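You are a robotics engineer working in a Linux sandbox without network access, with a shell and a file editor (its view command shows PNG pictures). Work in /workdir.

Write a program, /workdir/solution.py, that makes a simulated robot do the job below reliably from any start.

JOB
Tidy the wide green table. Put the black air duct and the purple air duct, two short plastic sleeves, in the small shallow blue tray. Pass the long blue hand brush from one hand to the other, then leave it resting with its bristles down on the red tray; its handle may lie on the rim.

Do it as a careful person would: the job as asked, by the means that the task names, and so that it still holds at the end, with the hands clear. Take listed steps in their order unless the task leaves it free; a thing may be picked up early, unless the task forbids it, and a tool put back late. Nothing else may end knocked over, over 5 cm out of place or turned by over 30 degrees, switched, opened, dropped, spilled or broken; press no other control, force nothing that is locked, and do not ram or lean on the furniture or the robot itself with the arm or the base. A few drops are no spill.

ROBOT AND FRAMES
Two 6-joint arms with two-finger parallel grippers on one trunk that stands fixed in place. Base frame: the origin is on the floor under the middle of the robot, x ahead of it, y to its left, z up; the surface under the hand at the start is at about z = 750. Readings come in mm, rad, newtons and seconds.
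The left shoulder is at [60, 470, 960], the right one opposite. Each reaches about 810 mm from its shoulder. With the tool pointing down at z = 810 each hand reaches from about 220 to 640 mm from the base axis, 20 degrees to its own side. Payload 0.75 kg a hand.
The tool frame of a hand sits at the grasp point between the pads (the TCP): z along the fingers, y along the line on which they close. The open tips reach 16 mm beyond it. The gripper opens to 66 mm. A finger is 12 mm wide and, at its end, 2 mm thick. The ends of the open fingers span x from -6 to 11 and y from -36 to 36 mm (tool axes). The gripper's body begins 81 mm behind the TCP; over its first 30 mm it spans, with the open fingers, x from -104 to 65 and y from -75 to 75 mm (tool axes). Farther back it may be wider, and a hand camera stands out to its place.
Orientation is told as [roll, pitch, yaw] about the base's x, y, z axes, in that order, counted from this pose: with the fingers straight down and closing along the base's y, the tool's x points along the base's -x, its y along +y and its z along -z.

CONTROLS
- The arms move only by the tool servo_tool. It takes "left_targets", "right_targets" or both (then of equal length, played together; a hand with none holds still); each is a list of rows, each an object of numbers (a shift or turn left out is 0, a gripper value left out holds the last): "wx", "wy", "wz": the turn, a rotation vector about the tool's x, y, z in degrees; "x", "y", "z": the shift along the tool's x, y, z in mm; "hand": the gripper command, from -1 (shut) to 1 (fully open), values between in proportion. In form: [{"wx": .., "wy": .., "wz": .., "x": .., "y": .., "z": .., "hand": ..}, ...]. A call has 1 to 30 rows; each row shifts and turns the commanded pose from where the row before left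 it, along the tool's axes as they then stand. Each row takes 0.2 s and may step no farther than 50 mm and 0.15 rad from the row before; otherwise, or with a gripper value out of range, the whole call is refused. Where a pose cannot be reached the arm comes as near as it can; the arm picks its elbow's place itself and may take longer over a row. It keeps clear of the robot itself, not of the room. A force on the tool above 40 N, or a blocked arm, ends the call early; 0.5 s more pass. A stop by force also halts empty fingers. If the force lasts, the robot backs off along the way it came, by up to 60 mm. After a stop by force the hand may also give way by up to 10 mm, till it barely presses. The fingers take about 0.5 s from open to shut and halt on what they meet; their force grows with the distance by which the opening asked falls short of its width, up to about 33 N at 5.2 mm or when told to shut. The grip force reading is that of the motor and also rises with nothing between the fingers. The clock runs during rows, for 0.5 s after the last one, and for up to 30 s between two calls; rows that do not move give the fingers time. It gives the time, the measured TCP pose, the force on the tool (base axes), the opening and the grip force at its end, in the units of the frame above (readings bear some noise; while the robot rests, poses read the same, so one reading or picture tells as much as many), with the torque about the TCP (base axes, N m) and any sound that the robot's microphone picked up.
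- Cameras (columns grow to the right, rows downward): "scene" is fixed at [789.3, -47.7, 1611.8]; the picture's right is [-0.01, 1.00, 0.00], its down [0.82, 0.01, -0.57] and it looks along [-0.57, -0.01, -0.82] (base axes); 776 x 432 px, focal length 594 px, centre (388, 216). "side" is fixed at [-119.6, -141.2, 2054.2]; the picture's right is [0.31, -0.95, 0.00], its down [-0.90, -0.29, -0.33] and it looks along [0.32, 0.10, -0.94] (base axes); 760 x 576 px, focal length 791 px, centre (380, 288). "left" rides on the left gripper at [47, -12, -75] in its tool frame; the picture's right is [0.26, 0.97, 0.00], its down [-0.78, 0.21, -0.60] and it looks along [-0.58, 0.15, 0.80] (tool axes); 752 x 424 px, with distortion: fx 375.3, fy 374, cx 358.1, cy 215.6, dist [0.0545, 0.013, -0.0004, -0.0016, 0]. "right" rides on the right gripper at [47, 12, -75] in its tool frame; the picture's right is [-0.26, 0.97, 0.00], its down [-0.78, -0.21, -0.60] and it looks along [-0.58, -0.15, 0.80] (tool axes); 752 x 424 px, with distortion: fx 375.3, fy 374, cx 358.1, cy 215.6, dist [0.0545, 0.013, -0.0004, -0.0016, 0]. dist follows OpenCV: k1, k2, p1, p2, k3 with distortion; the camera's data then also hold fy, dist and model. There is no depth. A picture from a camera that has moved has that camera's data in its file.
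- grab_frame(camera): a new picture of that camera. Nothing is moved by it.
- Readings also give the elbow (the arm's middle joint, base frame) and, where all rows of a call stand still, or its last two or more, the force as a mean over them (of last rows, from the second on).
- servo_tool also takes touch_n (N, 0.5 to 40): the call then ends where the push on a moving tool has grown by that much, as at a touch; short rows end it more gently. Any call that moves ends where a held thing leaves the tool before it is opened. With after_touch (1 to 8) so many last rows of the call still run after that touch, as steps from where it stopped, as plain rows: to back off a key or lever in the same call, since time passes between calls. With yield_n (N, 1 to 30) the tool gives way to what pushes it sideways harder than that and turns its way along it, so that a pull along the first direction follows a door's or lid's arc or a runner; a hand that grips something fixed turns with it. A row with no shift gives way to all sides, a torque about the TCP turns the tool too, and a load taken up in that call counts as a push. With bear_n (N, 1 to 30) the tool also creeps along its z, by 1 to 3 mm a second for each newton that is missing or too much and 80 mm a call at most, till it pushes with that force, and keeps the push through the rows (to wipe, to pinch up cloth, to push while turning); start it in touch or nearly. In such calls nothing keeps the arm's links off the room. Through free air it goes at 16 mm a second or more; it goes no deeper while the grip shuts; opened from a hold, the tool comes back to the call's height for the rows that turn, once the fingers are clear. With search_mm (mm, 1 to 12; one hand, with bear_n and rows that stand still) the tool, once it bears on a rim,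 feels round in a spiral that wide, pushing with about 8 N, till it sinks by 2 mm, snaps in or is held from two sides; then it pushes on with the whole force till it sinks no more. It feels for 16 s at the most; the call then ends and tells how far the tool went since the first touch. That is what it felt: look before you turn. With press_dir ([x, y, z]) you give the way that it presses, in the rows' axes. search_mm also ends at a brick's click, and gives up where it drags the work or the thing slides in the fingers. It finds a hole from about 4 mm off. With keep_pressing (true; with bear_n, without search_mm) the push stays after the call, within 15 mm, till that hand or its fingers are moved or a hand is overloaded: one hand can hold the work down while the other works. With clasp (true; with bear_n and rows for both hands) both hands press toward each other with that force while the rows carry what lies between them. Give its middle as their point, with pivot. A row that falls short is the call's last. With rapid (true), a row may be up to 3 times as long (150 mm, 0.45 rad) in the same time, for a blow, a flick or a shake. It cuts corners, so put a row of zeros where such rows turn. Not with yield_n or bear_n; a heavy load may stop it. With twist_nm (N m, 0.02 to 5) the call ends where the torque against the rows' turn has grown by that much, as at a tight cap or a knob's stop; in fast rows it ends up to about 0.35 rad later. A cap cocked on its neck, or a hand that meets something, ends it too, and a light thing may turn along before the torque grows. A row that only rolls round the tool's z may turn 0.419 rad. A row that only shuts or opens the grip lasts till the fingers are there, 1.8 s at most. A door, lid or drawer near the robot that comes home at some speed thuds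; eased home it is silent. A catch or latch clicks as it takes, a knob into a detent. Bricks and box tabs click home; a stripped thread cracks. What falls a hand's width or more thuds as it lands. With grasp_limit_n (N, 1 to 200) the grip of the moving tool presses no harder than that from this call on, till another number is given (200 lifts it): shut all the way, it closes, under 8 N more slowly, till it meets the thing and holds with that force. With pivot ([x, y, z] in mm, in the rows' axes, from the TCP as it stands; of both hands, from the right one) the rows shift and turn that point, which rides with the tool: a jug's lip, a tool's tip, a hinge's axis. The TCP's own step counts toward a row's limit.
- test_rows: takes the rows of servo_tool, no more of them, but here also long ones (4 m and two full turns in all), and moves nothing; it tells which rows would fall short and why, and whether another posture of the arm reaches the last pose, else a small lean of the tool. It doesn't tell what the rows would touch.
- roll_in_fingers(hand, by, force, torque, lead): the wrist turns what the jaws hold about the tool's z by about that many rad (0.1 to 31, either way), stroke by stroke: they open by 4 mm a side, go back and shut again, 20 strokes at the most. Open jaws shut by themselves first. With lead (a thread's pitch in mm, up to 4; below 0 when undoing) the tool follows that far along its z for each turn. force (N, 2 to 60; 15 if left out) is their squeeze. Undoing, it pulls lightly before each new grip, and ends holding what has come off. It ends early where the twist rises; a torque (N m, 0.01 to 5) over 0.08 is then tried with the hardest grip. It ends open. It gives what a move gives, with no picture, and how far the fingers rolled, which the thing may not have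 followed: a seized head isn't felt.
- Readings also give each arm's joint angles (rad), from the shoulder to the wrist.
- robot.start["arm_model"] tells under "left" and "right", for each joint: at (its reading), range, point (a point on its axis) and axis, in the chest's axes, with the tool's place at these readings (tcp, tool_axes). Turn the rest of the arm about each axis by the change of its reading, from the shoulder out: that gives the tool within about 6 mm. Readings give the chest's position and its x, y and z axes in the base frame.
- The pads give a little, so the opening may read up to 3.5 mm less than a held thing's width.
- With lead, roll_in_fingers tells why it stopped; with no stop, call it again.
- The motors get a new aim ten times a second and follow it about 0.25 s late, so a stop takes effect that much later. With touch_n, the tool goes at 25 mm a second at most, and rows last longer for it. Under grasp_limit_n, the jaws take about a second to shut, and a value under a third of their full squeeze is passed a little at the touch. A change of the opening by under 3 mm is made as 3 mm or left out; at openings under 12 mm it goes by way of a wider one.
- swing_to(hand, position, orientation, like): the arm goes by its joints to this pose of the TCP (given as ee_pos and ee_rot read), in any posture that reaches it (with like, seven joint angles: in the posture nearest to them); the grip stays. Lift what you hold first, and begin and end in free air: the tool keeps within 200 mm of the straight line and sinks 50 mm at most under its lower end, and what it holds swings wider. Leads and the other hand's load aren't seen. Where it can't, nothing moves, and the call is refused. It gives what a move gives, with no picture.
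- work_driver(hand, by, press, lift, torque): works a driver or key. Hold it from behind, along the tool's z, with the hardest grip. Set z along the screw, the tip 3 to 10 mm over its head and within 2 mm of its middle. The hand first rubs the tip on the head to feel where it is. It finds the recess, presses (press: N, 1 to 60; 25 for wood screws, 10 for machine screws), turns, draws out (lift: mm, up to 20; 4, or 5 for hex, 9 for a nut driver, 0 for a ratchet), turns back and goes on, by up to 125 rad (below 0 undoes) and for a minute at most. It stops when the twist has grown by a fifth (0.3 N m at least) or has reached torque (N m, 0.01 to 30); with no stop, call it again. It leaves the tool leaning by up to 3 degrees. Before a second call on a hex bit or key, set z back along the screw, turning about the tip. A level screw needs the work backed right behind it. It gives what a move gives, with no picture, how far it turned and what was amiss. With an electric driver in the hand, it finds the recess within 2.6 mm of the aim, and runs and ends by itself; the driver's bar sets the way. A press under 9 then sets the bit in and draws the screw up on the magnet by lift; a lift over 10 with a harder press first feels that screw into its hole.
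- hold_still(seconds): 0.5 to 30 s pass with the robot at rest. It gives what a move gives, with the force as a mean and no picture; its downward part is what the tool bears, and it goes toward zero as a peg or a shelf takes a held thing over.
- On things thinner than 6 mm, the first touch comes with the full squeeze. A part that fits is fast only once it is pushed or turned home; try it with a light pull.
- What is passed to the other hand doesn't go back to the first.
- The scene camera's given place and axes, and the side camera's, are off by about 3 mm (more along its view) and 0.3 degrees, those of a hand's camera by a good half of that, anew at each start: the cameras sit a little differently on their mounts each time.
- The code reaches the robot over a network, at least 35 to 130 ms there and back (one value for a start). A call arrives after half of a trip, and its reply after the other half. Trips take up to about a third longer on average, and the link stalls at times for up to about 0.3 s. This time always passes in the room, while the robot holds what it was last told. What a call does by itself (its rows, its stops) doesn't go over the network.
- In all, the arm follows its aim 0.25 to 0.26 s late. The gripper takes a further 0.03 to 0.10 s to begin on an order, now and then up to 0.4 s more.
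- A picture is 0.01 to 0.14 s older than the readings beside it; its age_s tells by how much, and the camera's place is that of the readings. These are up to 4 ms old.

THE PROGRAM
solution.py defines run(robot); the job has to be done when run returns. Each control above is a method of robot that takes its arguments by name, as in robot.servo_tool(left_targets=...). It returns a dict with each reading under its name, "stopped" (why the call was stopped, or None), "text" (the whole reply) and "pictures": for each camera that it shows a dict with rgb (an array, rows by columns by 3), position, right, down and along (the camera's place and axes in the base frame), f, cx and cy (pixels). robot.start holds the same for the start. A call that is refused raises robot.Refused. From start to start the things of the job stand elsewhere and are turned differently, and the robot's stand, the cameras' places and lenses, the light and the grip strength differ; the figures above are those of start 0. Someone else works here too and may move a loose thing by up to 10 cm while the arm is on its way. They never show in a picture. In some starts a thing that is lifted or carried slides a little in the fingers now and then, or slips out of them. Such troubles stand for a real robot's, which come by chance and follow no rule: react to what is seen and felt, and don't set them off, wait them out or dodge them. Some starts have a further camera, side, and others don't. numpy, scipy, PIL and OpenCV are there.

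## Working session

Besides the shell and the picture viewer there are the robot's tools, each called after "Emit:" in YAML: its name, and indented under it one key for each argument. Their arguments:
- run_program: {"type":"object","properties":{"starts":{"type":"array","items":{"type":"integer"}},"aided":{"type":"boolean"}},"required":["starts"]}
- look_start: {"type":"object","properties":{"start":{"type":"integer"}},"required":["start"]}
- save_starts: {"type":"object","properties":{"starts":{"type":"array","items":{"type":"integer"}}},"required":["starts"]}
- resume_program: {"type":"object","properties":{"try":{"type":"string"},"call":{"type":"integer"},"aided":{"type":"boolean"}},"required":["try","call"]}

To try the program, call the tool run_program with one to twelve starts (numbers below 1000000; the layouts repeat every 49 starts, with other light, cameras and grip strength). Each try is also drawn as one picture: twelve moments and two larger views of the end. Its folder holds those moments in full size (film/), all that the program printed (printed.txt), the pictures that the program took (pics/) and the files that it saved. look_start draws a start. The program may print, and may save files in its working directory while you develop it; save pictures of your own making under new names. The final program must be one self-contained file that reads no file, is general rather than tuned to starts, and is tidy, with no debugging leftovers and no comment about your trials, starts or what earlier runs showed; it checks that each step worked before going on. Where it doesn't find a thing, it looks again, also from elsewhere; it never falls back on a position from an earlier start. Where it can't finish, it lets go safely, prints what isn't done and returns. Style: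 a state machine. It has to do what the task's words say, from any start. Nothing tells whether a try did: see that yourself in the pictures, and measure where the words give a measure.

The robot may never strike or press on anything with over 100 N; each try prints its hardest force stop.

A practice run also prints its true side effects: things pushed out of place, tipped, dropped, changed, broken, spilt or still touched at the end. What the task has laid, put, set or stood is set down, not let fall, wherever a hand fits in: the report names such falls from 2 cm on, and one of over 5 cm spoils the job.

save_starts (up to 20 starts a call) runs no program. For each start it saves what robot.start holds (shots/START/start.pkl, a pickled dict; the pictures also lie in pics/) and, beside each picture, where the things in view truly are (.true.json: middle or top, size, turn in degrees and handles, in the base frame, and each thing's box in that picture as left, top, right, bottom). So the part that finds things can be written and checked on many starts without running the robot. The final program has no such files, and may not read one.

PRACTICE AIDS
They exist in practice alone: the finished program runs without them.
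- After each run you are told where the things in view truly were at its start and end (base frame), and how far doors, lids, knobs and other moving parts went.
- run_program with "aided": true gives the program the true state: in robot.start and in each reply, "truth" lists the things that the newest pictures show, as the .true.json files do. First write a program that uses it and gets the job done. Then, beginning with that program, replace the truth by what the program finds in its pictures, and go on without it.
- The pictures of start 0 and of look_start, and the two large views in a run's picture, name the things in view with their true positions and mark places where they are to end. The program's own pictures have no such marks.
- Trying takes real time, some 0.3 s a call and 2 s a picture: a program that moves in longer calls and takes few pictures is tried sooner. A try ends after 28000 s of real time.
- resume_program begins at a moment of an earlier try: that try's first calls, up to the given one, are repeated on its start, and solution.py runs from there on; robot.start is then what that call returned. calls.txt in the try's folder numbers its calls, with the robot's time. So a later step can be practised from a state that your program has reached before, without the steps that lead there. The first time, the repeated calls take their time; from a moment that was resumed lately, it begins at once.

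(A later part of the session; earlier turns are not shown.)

```bash
cd /workdir && wc -l src/*.py && cat src/60_job.py
```

```text
    25 src/00_head.py
   175 src/10_geometry.py
   124 src/20_models.py
   322 src/30_vision.py
   287 src/40_arm.py
   363 src/45_world.py
   329 src/50_plans.py
   474 src/60_job.py
  2099 total
# ------------------------------------------------------------------ the job

MOST_SETBACKS = 14   # for each thing
MOST_STEPS = 400
FAIR_COST = 40.0     # where the plain way costs more, the thing may first be moved to a better spot
CRAMPED_COST = 14.0  # where reaching round the brush costs more, it may first be pulled out into the open
SWAP_COST = 35.0     # for a giver of the brush that is not the first hand to have held it


class Job:
    """The state machine. Each state is a method that does one step, checks it and returns the next state."""

    def __init__(self, robot):
        self.robot, self.world = robot, World(robot)
        things = self.world.things
        self.left, self.right = (self.world.arms[side] for side in ("left", "right"))
        self.red, self.blue, self.brush = (things[name] for name in ("red tray", "blue tray", "brush"))
        self.ducts = [things["black duct"], things["purple duct"]]
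        self.trays = {**dict.fromkeys(self.ducts, self.blue), self.brush: self.red}   # in the order of the job
        self.setbacks = dict.fromkeys(self.trays, 0)
        self.done = set()         # the things that have been set down in their trays and seen there
        self.unseen = {self.blue}   # the things that are yet to be looked at closely
        self.shifted = set()      # the things that have been moved to a better spot
        self.pulls = 0            # how often the brush has been pulled along the table
        self.giver = None         # the hand that first held the brush
        self.taker = None         # the hand that it has been passed to
        self.thing = self.ducts[0]
        self.arm = self.grip = None
        self.purpose = None       # the state that deals with the thing once it is held
        self.stopped_arm = None

    def run(self):
        state = self.survey
        for _ in range(MOST_STEPS):
            self.world.debug_state(self, state)  # DEV
            try:
                state = state()
            except Stopped as stop:
                self.stopped_arm, state = stop.arm, self.recover
            if state is None:
                break
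        for arm in (self.left, self.right):
            self.unload(arm)
        undone = [thing.name for thing in self.trays if thing not in self.done]
        print("Not done: " + ", ".join(undone) if undone else "The job is done.")

    # ---- steps that several states share

    def setback(self, state, weight=1):
        """Counts a failed step, and goes on with this state unless there have been too many."""
        self.setbacks[self.thing] += weight
        return state if self.setbacks[self.thing] < MOST_SETBACKS else self.choose

    def park(self, arm):
        sign = 1 if arm is self.left else -1
        spot = pose((340, sign * 400, 980), tool_axes(-sign * 0.25))
        if not arm.load and distance(arm.pose, spot) > 30:
            self.world.travel(arm, spot)

    def lose(self, thing):
        """Forgets where a thing is and how it lies."""
        thing.pose, thing.askew = None, True
        self.unseen.add(thing)
        self.done.discard(thing)
        self.shifted.discard(thing)

    def look_down_on(self, points, height, thing):
        """Seeks a thing with the camera of the free hand that gets the better view of the points."""
        world = self.world
        plans = [(*plan_lookout(world, arm, points, height), arm) for arm in (self.left, self.right) if not arm.load]
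        _, view, arm = min(plans, key=lambda plan: plan[0])
        if view is None:
            return None
        self.park(world.other(arm))
        arm.set_opening(FULL_OPENING)
        world.travel(arm, view)
        return world.look(arm, thing, anew=True)

    def look_over(self, thing):
        """Looks closely from above at a thing that may lie in any way; tells whether it is there."""
        thing.askew = True
        return self.look_down_on(carry(thing.pose, thing.points), 230 if thing is self.brush else 140, thing)

    def back_off_to_view(self, arm, thing, T):
        """Takes the hand to where it sees the thing, turned as T and back from it."""
        view = plan_view(self.world, arm, [T], carry(thing.pose, thing.points))[1]
        self.world.travel(arm, T @ pose((0, 0, -100)) if view is None else view)

    def reach_in(self, arm, thing, opening):
        """Brings the open fingers round the thing, looking on the way; tells whether they got there."""
        def goal(back=0.0):
            return thing.pose @ self.grip.pose @ pose((0, 0, -back))

        world = self.world
        if abs(arm.opening - opening) > 2:
            arm.set_opening(opening)
        arm.move(goal(STAND_OFF + 6), within=8.0)
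        for back in (STAND_OFF - 10, 0.0, 0.0):
            expected, changes = goal(), world.changes
            if world.look(arm, thing) is False or offset(goal(), expected, 60) > 15 or world.changes > changes:
                return False
            if arm.miss(goal()) < 3.5:
                return True
            arm.move(goal(back), pace=9.0, within=2.0)
            world.debug_miss(arm, back, arm.miss(goal(back)))  # DEV
            if arm.miss(goal(back)) > 7:
                break
        if arm.miss(goal()) > 5:
            arm.troubles.append(goal())
            return False
        return True

    def take_hold(self, arm, thing, opening):
        """Reaches in and shuts the fingers; tells whether they hold the thing, and else draws them back."""
        if self.reach_in(arm, thing, opening):
            arm.set_opening(0.0)
            if -6 < arm.opening - self.grip.width < 10:
                arm.take(thing, self.grip)
                return True
            arm.troubles.append(arm.pose)
            arm.set_opening(max(opening, arm.opening + 6))
        arm.draw_back(60)
        return False

    def let_go(self, arm, side):
        """Opens the fingers by so much a side and draws them back."""
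        arm.load = None
        arm.ease_open(2 * side)
        arm.draw_back(50)

    def above(self, arm, place, level):
        """The hand's pose with the held thing over a place, and all of it higher than this level."""
        goal = place @ inverse(arm.grip)
        return shifted(goal, UP * (level - arm.points(goal)[-len(arm.load.points):, 2].min()))

    def set_down(self, arm, place, side):
        """Lowers the held thing onto its place and lets it go."""
        thing, goal = arm.load, place @ inverse(arm.grip)
        above = min(arm.pose[2, 3] - goal[2, 3], 30.0)
        arm.move(shifted(goal, UP * above), pace=10.0, within=3.0)
        arm.move(shifted(goal, -1.5 * UP), pace=6.0)
        if arm.pose[2, 3] > goal[2, 3] + 3:
            arm.move(shifted(goal, -1.5 * UP), pace=6.0)
        thing.pose = shifted(place, (arm.pose - goal)[:3, 3] * (1, 1, 0))
        thing.askew = bool(place[2, 2] < 0.9999)
        self.let_go(arm, side)

    def unload(self, arm):
        """Lowers what the hand still holds onto whatever is below it, and lets it go."""
        if arm.load:
            points = carry(arm.pose @ arm.grip, arm.load.points)
            with suppress(Stopped):
                arm.move(shifted(arm.pose, (self.world.support(points) - points[:, 2]).max() * UP), pace=6.0)
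            arm.load.pose, arm.load.askew = arm.pose @ arm.grip, True
            with suppress(Stopped):
                self.let_go(arm, 7)

    def in_its_tray(self, thing):
        """Tells whether a duct lies in the blue tray, or the brush has its bristles down in the red one."""
        tray = self.trays[thing]
        if thing.pose is None or tray.pose is None:
            return False
        points = carry(thing.pose, thing.points)
        if thing is self.brush:
            points = points[thing.points[:, 2] < 1]
        low = points[:, 2].min() < TABLE_Z + TRAY_FLOOR + 14
        return low and tray.inset(points).min() > 2 and (thing is not self.brush or thing.pose[2, 2] > 0.9)

    def put_in(self, arm, tray, place, side):
        """Sets the held thing down at a place in a tray, unless that has moved or the thing has slid."""
        world, rim = self.world, TABLE_Z + tray.size[2]
        expected, in_tray = tray.pose, inverse(tray.pose) @ place
        world.travel(arm, self.above(arm, place, rim + 25))
        for last_look in (False, True):
            world.survey([tray] + [arm.load] * (arm.load is self.brush))
            if tray.pose is not None:
                world.look(arm, tray)
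            if tray.pose is None or offset(tray.pose, expected, 80) > (6 if last_look else 15) or not arm.holds():
                return self.setback(self.choose)
            expected = tray.pose
            if not last_look:
                arm.move(self.above(arm, tray.pose @ in_tray, rim + 10), pace=10.0, within=3.0)
        self.set_down(arm, tray.pose @ in_tray, side)
        return self.verify

    # ---- the states

    def survey(self):
        """Finds the things with the fixed cameras."""
        world = self.world
        world.survey([thing for thing in world.things.values() if thing not in self.done and not world.holder(thing)])
        return self.choose

    def choose(self):
        """Decides what comes next."""
        waiting = [t for t in self.trays if t not in self.done and self.setbacks[t] < MOST_SETBACKS]
        for arm in (self.left, self.right):
            if arm.load and not arm.holds():
                self.stopped_arm = arm
                return self.recover
            if arm.load:
                self.thing, self.arm = arm.load, arm
                if arm.load not in waiting:
                    return self.put_aside
                return self.search if self.trays[arm.load].pose is None else self.purpose
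        if not waiting:
            return self.check
        thing = self.thing = waiting[0]
        if thing.pose is None or self.trays[thing].pose is None:
            return self.search
        if self.trays[thing] in self.unseen:
            return self.inspect
        if self.in_its_tray(thing) and (self.taker or thing is not self.brush):
            return self.confirm
        return self.study if thing in self.unseen else self.approach

    def search(self):
        """Looks again with the arms out of the way, and then with a hand's camera along the table."""
        missing = self.trays[self.thing] if self.trays[self.thing].pose is None else self.thing
        for arm in (self.left, self.right):
            self.park(arm)
        self.survey()
        if missing.pose is None and missing is self.thing and not missing.askew:
            self.lose(missing)
            self.survey()
        for y in (100, -100, 300, -300):
            if missing.pose is None:
                self.look_down_on(box(240, 480, y - 80, y + 80, TABLE_Z, TABLE_Z), 300, missing)
        if missing.pose is None:
            missing.not_at.clear()
        return self.setback(self.choose, 5 if missing.pose is None else 1)

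    def inspect(self):
        """Looks closely at the small tray, which leaves the fingers little room."""
        tray = self.trays[self.thing]
        self.unseen.discard(tray)
        if self.look_down_on(carry(tray.pose, tray.points), 190, tray):
            return self.choose
        return self.setback(self.survey)

    def study(self):
        """Looks closely at a thing that has fallen, to learn how it lies."""
        thing, place = self.thing, self.thing.pose
        if self.look_over(thing):
            self.unseen.discard(thing)
            return self.approach
        thing.not_at.append(place)
        self.lose(thing)
        return self.setback(self.choose)

    def spots(self, arm, lay):
        """The spots to which this hand may shift the thing, which lies or hangs so."""
        sequels = []
        for hand in self.hands() if self.thing is self.brush else ():
            cost, grip = handiest_grip(self.world, hand, passed=bool(self.taker))
            sequels += [(cost + SWAP_COST * (hand is not arm), hand, grip)] * bool(grip)
        return free_spots(self.world, self.thing, lay, sequels)

    def hands(self):
        """The hands that may pick the thing up: the brush does not go back once it has been passed."""
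        return [self.taker] if self.thing is self.brush and self.taker else [self.left, self.right]

    def cramping(self, grip):
        """The cost of reaching round the thing with this grip."""
        return fetch_opening(self.world, self.thing, self.thing.pose, grip)[0] if grip else math.inf

    def plan(self):
        """Chooses the hand and the grip for picking the thing up, and what is to follow."""
        world, thing = self.world, self.thing
        if thing is not self.brush:
            purpose, planner = self.stow, plan_duct_fetch
        else:
            purpose, planner = (self.lay, plan_brush_refetch) if self.taker else (self.present, plan_brush_fetch)
        limit, self.grip = MOST_COST, None
        for arm in [self.left] if purpose == self.stow else self.hands():
            swap = SWAP_COST * (purpose == self.present and self.giver is world.other(arm))
            cost, grip = planner(world, arm, thing, limit - swap)
            world.debug_plans([(cost, grip, arm)])  # DEV
            if grip:
                limit, self.arm, self.grip, self.purpose = cost + swap, arm, grip, purpose
        if limit > FAIR_COST and not (self.grip and thing in self.shifted):
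            for arm in self.hands():
                cost, grip = plan_shift(world, arm, thing, carrying_grips(thing), self.spots(arm, thing.pose), limit)
                world.debug_plans([(cost, grip, arm)])  # DEV
                if grip:
                    limit, self.arm, self.grip, self.purpose = cost, arm, grip, self.shift
        if thing is self.brush and not thing.askew and self.pulls < 2 and self.cramping(self.grip) > CRAMPED_COST:
            limit = MOST_COST
            for arm in self.hands():
                spots = pulled_spots(world, arm, thing, thing.pose)
                cost, grip = plan_shift(world, arm, thing, PULLING_GRIPS, spots, limit)
                world.debug_plans([(cost, grip, arm)])  # DEV
                if self.cramping(grip) < self.cramping(self.grip):
                    limit, self.arm, self.grip, self.purpose = cost, arm, grip, self.pull

    def approach(self):
        """Takes a hand to where it sees the thing from near its grip."""
        world, thing = self.world, self.thing
        self.plan()
        if self.grip is None:
            self.lose(thing)
            return self.setback(self.choose, 4)
        self.park(world.other(self.arm))
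        place, changes, cramping = thing.pose, world.changes, self.cramping(self.grip)
        self.back_off_to_view(self.arm, thing, place @ self.grip.pose)
        if not world.look(self.arm, thing):
            thing.not_at.append(place)
            self.arm.troubles.append(place @ self.grip.pose)
            thing.pose = None
            return self.setback(self.survey)
        if not thing.askew:
            world.near_edge = min(world.near_edge, carry(thing.pose, thing.middle)[0])
        as_planned = (offset(thing.pose, place, 100) < 22 and world.changes == changes
                      and self.cramping(self.grip) < max(cramping + 6, CRAMPED_COST))
        return self.pick if as_planned else self.setback(self.approach, 0.5)

    def pick(self):
        """Takes hold of the thing and lifts it."""
        arm, thing = self.arm, self.thing
        opening = fetch_opening(self.world, thing, thing.pose, self.grip)[1]
        if opening is None or not self.take_hold(arm, thing, opening):
            return self.setback(self.approach)
        thing.not_at, thing.witnesses = [], []
        if thing is self.brush:
            self.giver = self.giver or arm
        if self.purpose != self.pull:
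            self.world.get_clear(arm)
            arm.move(shifted(arm.pose, 15 * UP), pace=8.0)
        return self.choose

    def stow(self):
        """Sets the held duct down in the blue tray."""
        world, arm = self.world, self.arm
        others = [duct for duct in self.ducts if duct is not self.thing and self.in_its_tray(duct)]
        place = plan_stow(world, arm, alone=not others)
        return self.setback(self.shift, 3) if place is None else self.put_in(arm, self.blue, place, 4.5)

    def present(self):
        """Holds the brush out to the other hand."""
        world, giver = self.world, self.arm
        world.survey([self.red], forget=False)
        held, taker = inverse(giver.grip), world.other(giver)
        grip = plan_taking(world, giver, held, laying_costs(world, taker))[1]
        if grip is None:
            return self.setback(self.shift, 3)
        self.grip = grip
        world.travel(giver, plan_meeting(world, {giver: held, taker: grip.pose})[1] @ held)
        world.look(giver)
        world.survey([self.brush])
        rolled = abs(self.brush.pose[2, 1]) > 0.3
        return self.take_over if giver.holds() and not rolled else self.setback(self.choose, 0.5)

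    def take_over(self):
        """The other hand takes hold of the brush, and the first lets go."""
        world, giver, brush = self.world, self.arm, self.brush
        taker = world.other(giver)
        self.back_off_to_view(taker, brush, brush.pose @ self.grip.pose)
        if not (world.look(taker, brush) and giver.holds() and self.take_hold(taker, brush, self.grip.width + 22)):
            self.park(taker)
            return self.setback(self.choose)
        self.arm, self.purpose = taker, self.lay
        self.let_go(giver, 11)
        if taker.holds():
            self.taker = taker
            self.park(giver)
            world.look(taker)
            world.survey([brush])
        return self.choose

    def lay(self):
        """Lays the held brush down with its bristles in the red tray."""
        world, arm = self.world, self.arm
        self.taker = arm
        self.park(world.other(arm))
        place = plan_rest(world, arm, inverse(arm.grip), self.grip.width)[1]
        return self.setback(self.shift, 3) if place is None else self.put_in(arm, self.red, place, 7)

    def verify(self):
        """Makes sure that the thing which was set down rests in its tray."""
        world, arm, thing = self.world, self.arm, self.thing
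        self.back_off_to_view(arm, thing, arm.pose @ pose((0, 0, 40)))
        if not (world.look(arm, thing) and self.in_its_tray(thing)):
            return self.confirm
        self.done.add(thing)
        return self.choose

    def confirm(self):
        """Looks from above whether the thing does rest in its tray."""
        thing = self.thing
        if not self.look_over(thing):
            self.lose(thing)
        elif self.in_its_tray(thing):
            self.done.add(thing)
            return self.choose
        return self.setback(self.choose, 2)

    def shift(self):
        """Sets the held thing down on a free part of the table."""
        world, arm, thing = self.world, self.arm, self.thing
        spots = self.spots(arm, arm.pose @ arm.grip)
        place = plan_spot(world, arm, thing, inverse(arm.grip), arm.opening, spots)[1]
        if place is None:
            return self.setback(self.survey, 6)
        world.travel(arm, self.above(arm, place, TABLE_Z + 20))
        world.look(arm)
        self.set_down(arm, place, 7)
        self.shifted.add(thing)
        return self.setback(self.choose)

    def pull(self):
        """Pulls the brush along the table by its handle, out of a slot that leaves the fingers no room."""
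        world, arm, brush = self.world, self.arm, self.brush
        lay = arm.pose @ arm.grip
        place = plan_spot(world, arm, brush, inverse(arm.grip), arm.opening, pulled_spots(world, arm, brush, lay))[1]
        self.pulls += 1
        if place is None:
            self.let_go(arm, 4.5)
        else:
            along = heading(yaw_of(lay))
            arm.move(shifted(arm.pose, along * (along @ (place - lay)[:3, 3]) + 4 * UP), pace=10.0)
            self.set_down(arm, place, 7)
        return self.setback(self.choose)

    def recover(self):
        """After a move has been stopped: notes what has fallen, and gets the hand clear."""
        world, arm = self.world, self.stopped_arm
        self.setbacks[self.thing] += 1
        world.note(self.robot.hold_still(seconds=1.0))
        fallen = [hand for hand in (self.left, self.right) if hand.load and not hand.holds()]
        for hand in fallen:
            self.lose(hand.load)
            hand.load = None
        if not fallen:
            arm.troubles.append(arm.pose)
        if self.setbacks[self.thing] > 2 * MOST_SETBACKS:
            return None
        if arm.load:
            arm.move(shifted(arm.pose, 15 * UP + arm.relief()), pace=8.0)
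            return self.choose
        arm.set_opening(arm.opening + 10)
        arm.draw_back(40)
        for hand in (self.left, self.right):
            self.park(hand)
        return self.survey

    def put_aside(self):
        """Gives the held thing up: it is set down on a free spot, or else on whatever is below it."""
        if self.setbacks[self.thing] < MOST_SETBACKS + 4:
            self.shift()
        self.unload(self.arm)
        return self.choose

    def check(self):
        """Takes the hands away and makes sure that everything is still in its tray."""
        world = self.world
        for arm in (self.left, self.right):
            self.park(arm)
        places = {thing: thing.pose for thing in self.done}
        world.survey([self.red, self.blue] + list(self.done))
        doubtful = [thing for thing in places if not self.in_its_tray(thing)]
        for thing in doubtful:
            thing.pose = places[thing]
        for thing in doubtful:
            if not (self.look_over(thing) and self.in_its_tray(thing)):
                self.thing = thing
                self.lose(thing)
                return self.setback(self.choose, 2)
        for arm in (self.left, self.right):
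            self.park(arm)
        return None


def run(robot):
    Job(robot).run()
```

```bash
cd /workdir && cat src/40_arm.py; cat /tmp/cfg2.py; cat dev/calls.sh
```

```text
# ------------------------------------------------------------------ the arms

class Linkage:
    """One arm's kinematics: waist, shoulder, elbow and a wrist of three crossing axes."""

    def __init__(self, model, chest):
        self.used = [i for i, (low, high) in enumerate(model["range"]) if high > low]
        at = np.array(model["at"])[self.used]
        self.limits = np.array(model["range"])[self.used]
        points = carry(chest, np.array(model["point"])[self.used])
        axes = unit(np.array(model["axis"])[self.used])
        self.shoulder = points[1]
        upper, fore = points[2] - points[1], points[4] - points[2]
        tool = carry(chest, model["tcp"]) - points[4]
        self.upper, self.fore, self.tool = (np.linalg.norm(v) for v in (upper, fore, tool))
        self.signs = np.sign([axes[0, 2], 1, 1, axes[3] @ fore, 1, axes[5] @ tool])
        ahead = heading(self.signs[0] * at[0])
        self.upper_rise = math.atan2(upper[2], upper @ ahead) + at[1]  # both with the joints at zero
        self.fore_rise = math.atan2(fore[2], fore @ ahead) + at[1] + at[2]
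        self.rest_axes = turn((0, -math.pi / 2, 0)) @ TOOL_DOWN

    def joints(self, q):
        """Where the shoulder, the elbow and the wrist are."""
        ahead, rise, pitch = heading(self.signs[0] * q[0]), self.upper_rise - q[1], q[1] + q[2] - self.fore_rise
        elbow = self.shoulder + self.upper * (math.cos(rise) * ahead + math.sin(rise) * UP)
        return self.shoulder, elbow, elbow + self.fore * (math.cos(pitch) * ahead - math.sin(pitch) * UP)

    def forward(self, q):
        a = q * self.signs
        forearm = Rotation.from_euler("ZY", [a[0], a[1] + a[2] - self.fore_rise])
        axes = (forearm * Rotation.from_euler("XYX", a[3:])).as_matrix()
        return pose(self.joints(q)[2] + self.tool * axes[:, 0], axes @ self.rest_axes)

    def spare(self, T):
        """How much farther from the shoulder the wrist could be than it is with the tool at T."""
        wrist = T[..., :3, 3] - self.tool * T[..., :3, 2]
        return self.upper + self.fore - np.linalg.norm(wrist - self.shoulder, axis=-1)

    def solve(self, T, near=None):
        """The joint angles for a pose: nearest to given ones, or else with the wrist bent down."""
        x, y, z = T[:3, 3] - self.tool * T[:3, 2] - self.shoulder
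        span = self.upper + self.fore - max(self.spare(T), 0.01)
        waist, rise = math.atan2(y, x), math.atan2(z, math.hypot(x, y))
        upper, fore = (math.acos(np.clip((a * a + span * span - b * b) / (2 * a * span), -1, 1))
                       for a, b in ((self.upper, self.fore), (self.fore, self.upper)))
        shoulder, pitch = self.upper_rise - rise - upper, fore - rise
        M = Rotation.from_euler("ZY", [waist, pitch]).as_matrix().T @ T[:3, :3] @ self.rest_axes.T
        options = []
        for s in (1, -1):
            wrist = (math.atan2(s * M[1, 0], -s * M[2, 0]), s * math.acos(np.clip(M[0, 0], -1, 1)),
                     math.atan2(s * M[0, 1], s * M[0, 2]))
            q = np.array([waist, shoulder, pitch + self.fore_rise - shoulder, *wrist]) * self.signs
            options.append(q if near is None else near + wrap(q - near))
        return options[0] if near is None else min(options, key=lambda q: np.abs(q - near).sum())

    def play(self, q):
        """How far the joints are from the nearest of their limits."""
        return min((q - self.limits[:, 0]).min(), (self.limits[:, 1] - q).min())


def tool_pose(reply, side):
    return pose(reply[f"{side}_ee_pos"],
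                Rotation.from_euler("xyz", reply[f"{side}_ee_rot"]).as_matrix() @ TOOL_DOWN)


class Stopped(Exception):
    """A move ended early: by a force, a blocked arm or a lost load."""

    def __init__(self, arm, why):
        super().__init__(why)
        self.arm = arm


class Arm:
    """Moves one hand to true poses, allowing for its joints' friction and its readings' error."""

    def __init__(self, robot, side, note):
        start = robot.start
        self.robot, self.side, self.note = robot, side, note
        self.link = Linkage(start["arm_model"][side], pose(start["chest position"]))
        self.load, self.grip = None, None    # the held thing, and its pose in the tool frame
        self.sag = 0.0                       # the angle by which that may sink between the pads
        self.cocked = None                   # the grip on it, for as long as the pads have not squared it up
        self.update(start)
        self.camera = inverse(self.reading) @ picture_pose(start["pictures"][side])
        self.aim = self.reading              # the commanded pose
        self.way = np.zeros(6)               # which way each joint last went
        self.lag_up = np.array([3, 13, 4, 5, 7, 5]) / 1000    # how far each joint trails its command
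        self.lag_down = np.array([-2, -20, -11, -3, -5, -6]) / 1000
        self.skew = np.zeros(6)              # the step from the read pose to the true one
        self.skew_known = False
        self.troubles = []                   # the poses at which something went wrong

    def update(self, reply):
        self.reading = tool_pose(reply, self.side)
        self.q = self.link.solve(self.reading, np.array(reply[f"{self.side}_joint angles"])[self.link.used])
        self.opening = reply[f"{self.side}_grip_width"]
        self.note_squaring()

    def take(self, thing, grip):
        self.load, self.grip, self.sag, self.cocked = thing, inverse(self.pose) @ thing.pose, grip.sag, grip
        self.note_squaring()

    def note_squaring(self):
        """The fingers close up as the thing between them rolls onto its flats."""
        if self.cocked and self.opening < self.cocked.width + 1:
            self.grip, self.cocked = self.grip @ self.cocked.pose @ inverse(self.cocked.held), None

    def see_at(self, reading):
        self.reading, self.q = reading, self.link.solve(reading, self.q)

    @property
    def pose(self):
        return nudged(self.reading, self.skew)

    def as_read(self, T):
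        return nudged(T, -self.skew)

    def pose_at(self, q):
        return nudged(self.link.forward(q), self.skew)

    def stretch(self, T):
        """The cost of reaching as far as T, one pose or many; inf where it is too far."""
        spare = self.link.spare(T - pose(self.skew[:3]) + np.eye(4))
        return np.where(spare < 20, math.inf, short_of(spare, 80, 22) ** 2)

    def twist(self, T):
        """The cost of the joints' angles at T, and of earlier troubles near it; inf at a joint's limit."""
        q = self.link.solve(self.as_read(T))
        play = self.link.play(q)
        if play < 0.08:
            return math.inf
        troubles = sum(12 * math.exp(-(offset(T, where, 100) / 30) ** 2) for where in self.troubles)
        return short_of(play, 0.3, 0.12) + short_of(abs(q[4]), 0.5, 0.15) + troubles

    def strain(self, T):
        stretch = float(self.stretch(T))
        return stretch + (self.twist(T) if stretch < math.inf else 0)

    def relief(self):
        """The shift that eases a far-stretched arm, in which friction reads as a great force."""
        shoulder, _, wrist = self.link.joints(self.q)
        return unit(shoulder - wrist) * max(65 - self.link.spare(self.reading), 0.0)

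    def weight_factor(self, q):
        """The shoulder trails the more in lifting, the farther out the wrist is."""
        shoulder, _, wrist = self.link.joints(q)
        return np.array([1, (np.linalg.norm((wrist - shoulder)[:2]) / 400) ** 1.5, 1, 1, 1, 1])

    def send(self, rows):
        """Plays the rows; tells whether the arm could follow them all."""
        for i in range(0, len(rows), 30):
            try:
                reply = self.robot.servo_tool(**{f"{self.side}_targets": rows[i:i + 30]})
            except self.robot.Refused as refusal:
                self.aim = self.reading
                raise Stopped(self, str(refusal)) from refusal
            self.note(reply)
            if reply["stopped"] or "out of reach" in reply["text"]:
                self.aim = self.reading
                if reply["stopped"]:
                    raise Stopped(self, reply["stopped"])
                return False
        return True

    def follow(self, path):
        """Leads the joints through these angles, each commanded ahead by its expected lag."""
        last = self.q
        lag = self.link.solve(self.aim, last) - last
        rows, driven = [], np.zeros(6, bool)
        for q in path:
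            going = np.abs(q - last) > 0.0012
            self.way = np.where(going, np.sign(q - last), self.way)
            lag = np.where(going, np.where(self.way > 0, self.lag_up, self.lag_down * self.weight_factor(q)), lag)
            last = np.where(going, q, last)
            driven |= going
            aim = self.link.forward(q + lag)
            step = step_between(self.aim, aim)
            count = math.ceil(max(np.linalg.norm(step[:3]) / 48, np.linalg.norm(step[3:]) / 0.145, 0.1))
            for _ in range(count):
                local = (step.reshape(2, 3) / count) @ self.aim[:3, :3]
                values = [*local[0], *np.degrees(local[1])]
                rows.append(dict(zip(("x", "y", "z", "wx", "wy", "wz"), map(float, values))))
                self.aim = nudged(self.aim, step / count)
        if not self.send(rows):
            raise Stopped(self, "out of reach")
        self.learn_lag(driven)

    def learn_lag(self, driven):
        """Notes how far the joints trail, as far as friction can explain it."""
        lag, factor = self.link.solve(self.aim, self.q) - self.q, self.weight_factor(self.q)
        up, down = np.clip(lag, -0.008, 0.03), np.clip(lag, -0.045 * factor, 0.008)
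        self.lag_up = np.where(driven & (self.way > 0), up, self.lag_up)
        self.lag_down = np.where(driven & (self.way < 0), down / factor, self.lag_down)
        self.debug_lag(lag, np.where(driven, np.where(self.way > 0, up, down), lag))  # DEV

    def line(self, q, T, pace, long_way=False):
        """Joint angles along the straight line from q to the true pose T, about pace mm apart."""
        start = self.link.forward(q)
        step = step_between(start, self.as_read(T))
        if long_way:
            step[3:] -= 2 * math.pi * unit(step[3:])
        count = math.ceil(max(np.linalg.norm(step[:3]), 260 * np.linalg.norm(step[3:]), 0.1) / pace)
        path = []
        for k in range(1, count + 1):
            q = self.link.solve(nudged(start, step * k / count), q)
            path.append(q)
        return path

    def sweep(self, q, T, pace):
        """Joint angles from q to the true pose T, all joints turning evenly."""
        change = self.link.solve(self.as_read(T)) - q
        poses = [self.link.forward(q + change * t) for t in np.linspace(0, 1, 9)]
        steps = np.array([step_between(a, b) for a, b in zip(poses, poses[1:])])
        length = max(np.linalg.norm(steps[:, :3], axis=1).sum(), 260 * np.linalg.norm(steps[:, 3:], axis=1).sum(),
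                     150 * np.abs(change).max(), 0.1)
        count = math.ceil(length / pace)
        return [q + change * k / count for k in range(1, count + 1)]

    def ways(self, q, T, pace):
        """The smooth paths from q to the true pose T, the plainest first."""
        end = self.link.solve(self.as_read(T))
        about_vertical = abs(unit(step_between(self.pose_at(q), T)[3:])[2]) > 0.95
        for long_way in (False, True)[:1 + bool(about_vertical)]:
            path = self.line(q, T, pace, long_way)
            smooth = np.abs(np.diff([q] + path, axis=0)).max() < 0.012 * pace
            if smooth and np.abs(path[-1] - end).max() < 0.01 and min(map(self.link.play, path)) > 0.03:
                yield path
        yield self.sweep(q, T, pace)

    def move(self, T, pace=20.0, within=None):
        """Goes straight to the true pose T, and corrects till it is within that many mm or is held up."""
        before = math.inf
        for _ in range(4):
            self.follow(self.line(self.q, T, pace))
            miss = self.miss(T)
            if within is None or miss < within or miss > max(0.7 * before, 6):
                break
            before = miss

    def draw_back(self, by):
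        self.move(self.pose @ pose((0, 0, -by)), pace=12.0)

    def miss(self, T):
        return offset(self.pose, T, 100)

    def set_opening(self, *openings):
        """Takes the fingers through these openings; where that is cut short, straight to the last."""
        rows = [{"hand": float(np.clip(2 * opening / FULL_OPENING - 1, -1, 1))} for opening in openings]
        if not self.send(rows):
            self.send(rows[-1:])

    def ease_open(self, by):
        """Opens the fingers bit by bit, so that a thing under strain settles instead of springing away."""
        shut = self.opening
        self.set_opening(*(shut + np.repeat((-2.5, 0.6, 3.7), 3)), shut + by)
        if self.opening < shut + 4:
            raise Stopped(self, "the fingers stay shut")

    def bodies(self, margin):
        """The arm's and the hand's bodies, with their poses in the base frame."""
        shoulder, elbow, wrist = self.link.joints(self.q)
        links = [link_solid(shoulder - 90 * UP, shoulder - 50 * UP, 60), link_solid(shoulder, elbow, 28),
                 link_solid(elbow, wrist, 30)]
        return ([(s, np.eye(4), margin) for s in links]
                + [(s, self.pose @ T, margin) for s, T in hand_bodies(self.opening)])

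    def holds(self):
        return self.load is not None and self.opening > 12

    def points(self, T):
        """Points all over the hand at T, and over its load, as far down as that may sink."""
        points = carry(T, hand_points(self.opening))
        if self.load is None:
            return points
        load = carry(T @ self.grip, self.load.points)
        load[:, 2] -= self.sag * np.linalg.norm(load[:, :2] - T[:2, 3], axis=1)
        return np.vstack([points, load])

    def shows(self, T, points):
        """The share of the points that the hand's camera would see from T, past the fingers."""
        local = carry(inverse(T), points)
        seen = carry(inverse(self.camera), local)
        free = (np.abs(seen[:, :2]) < seen[:, 2:] * (0.85, 0.5)).all(axis=1)
        for solid, place in hand_bodies(self.opening, with_palm=False):
            free &= solid.entry(self.camera[:3, 3] - place[:3, 3], local - place[:3, 3]) > 1
        return free.mean()
DEV['seek']=False
#!/bin/bash
awk -F'[][]' -v a0=$2 -v a1=$3 '{split($2,a," "); if (a[1]>=a0 && a[1]<=a1) print}' /workdir/runs/$1/log.txt | cut -c1-${4:-190}
```

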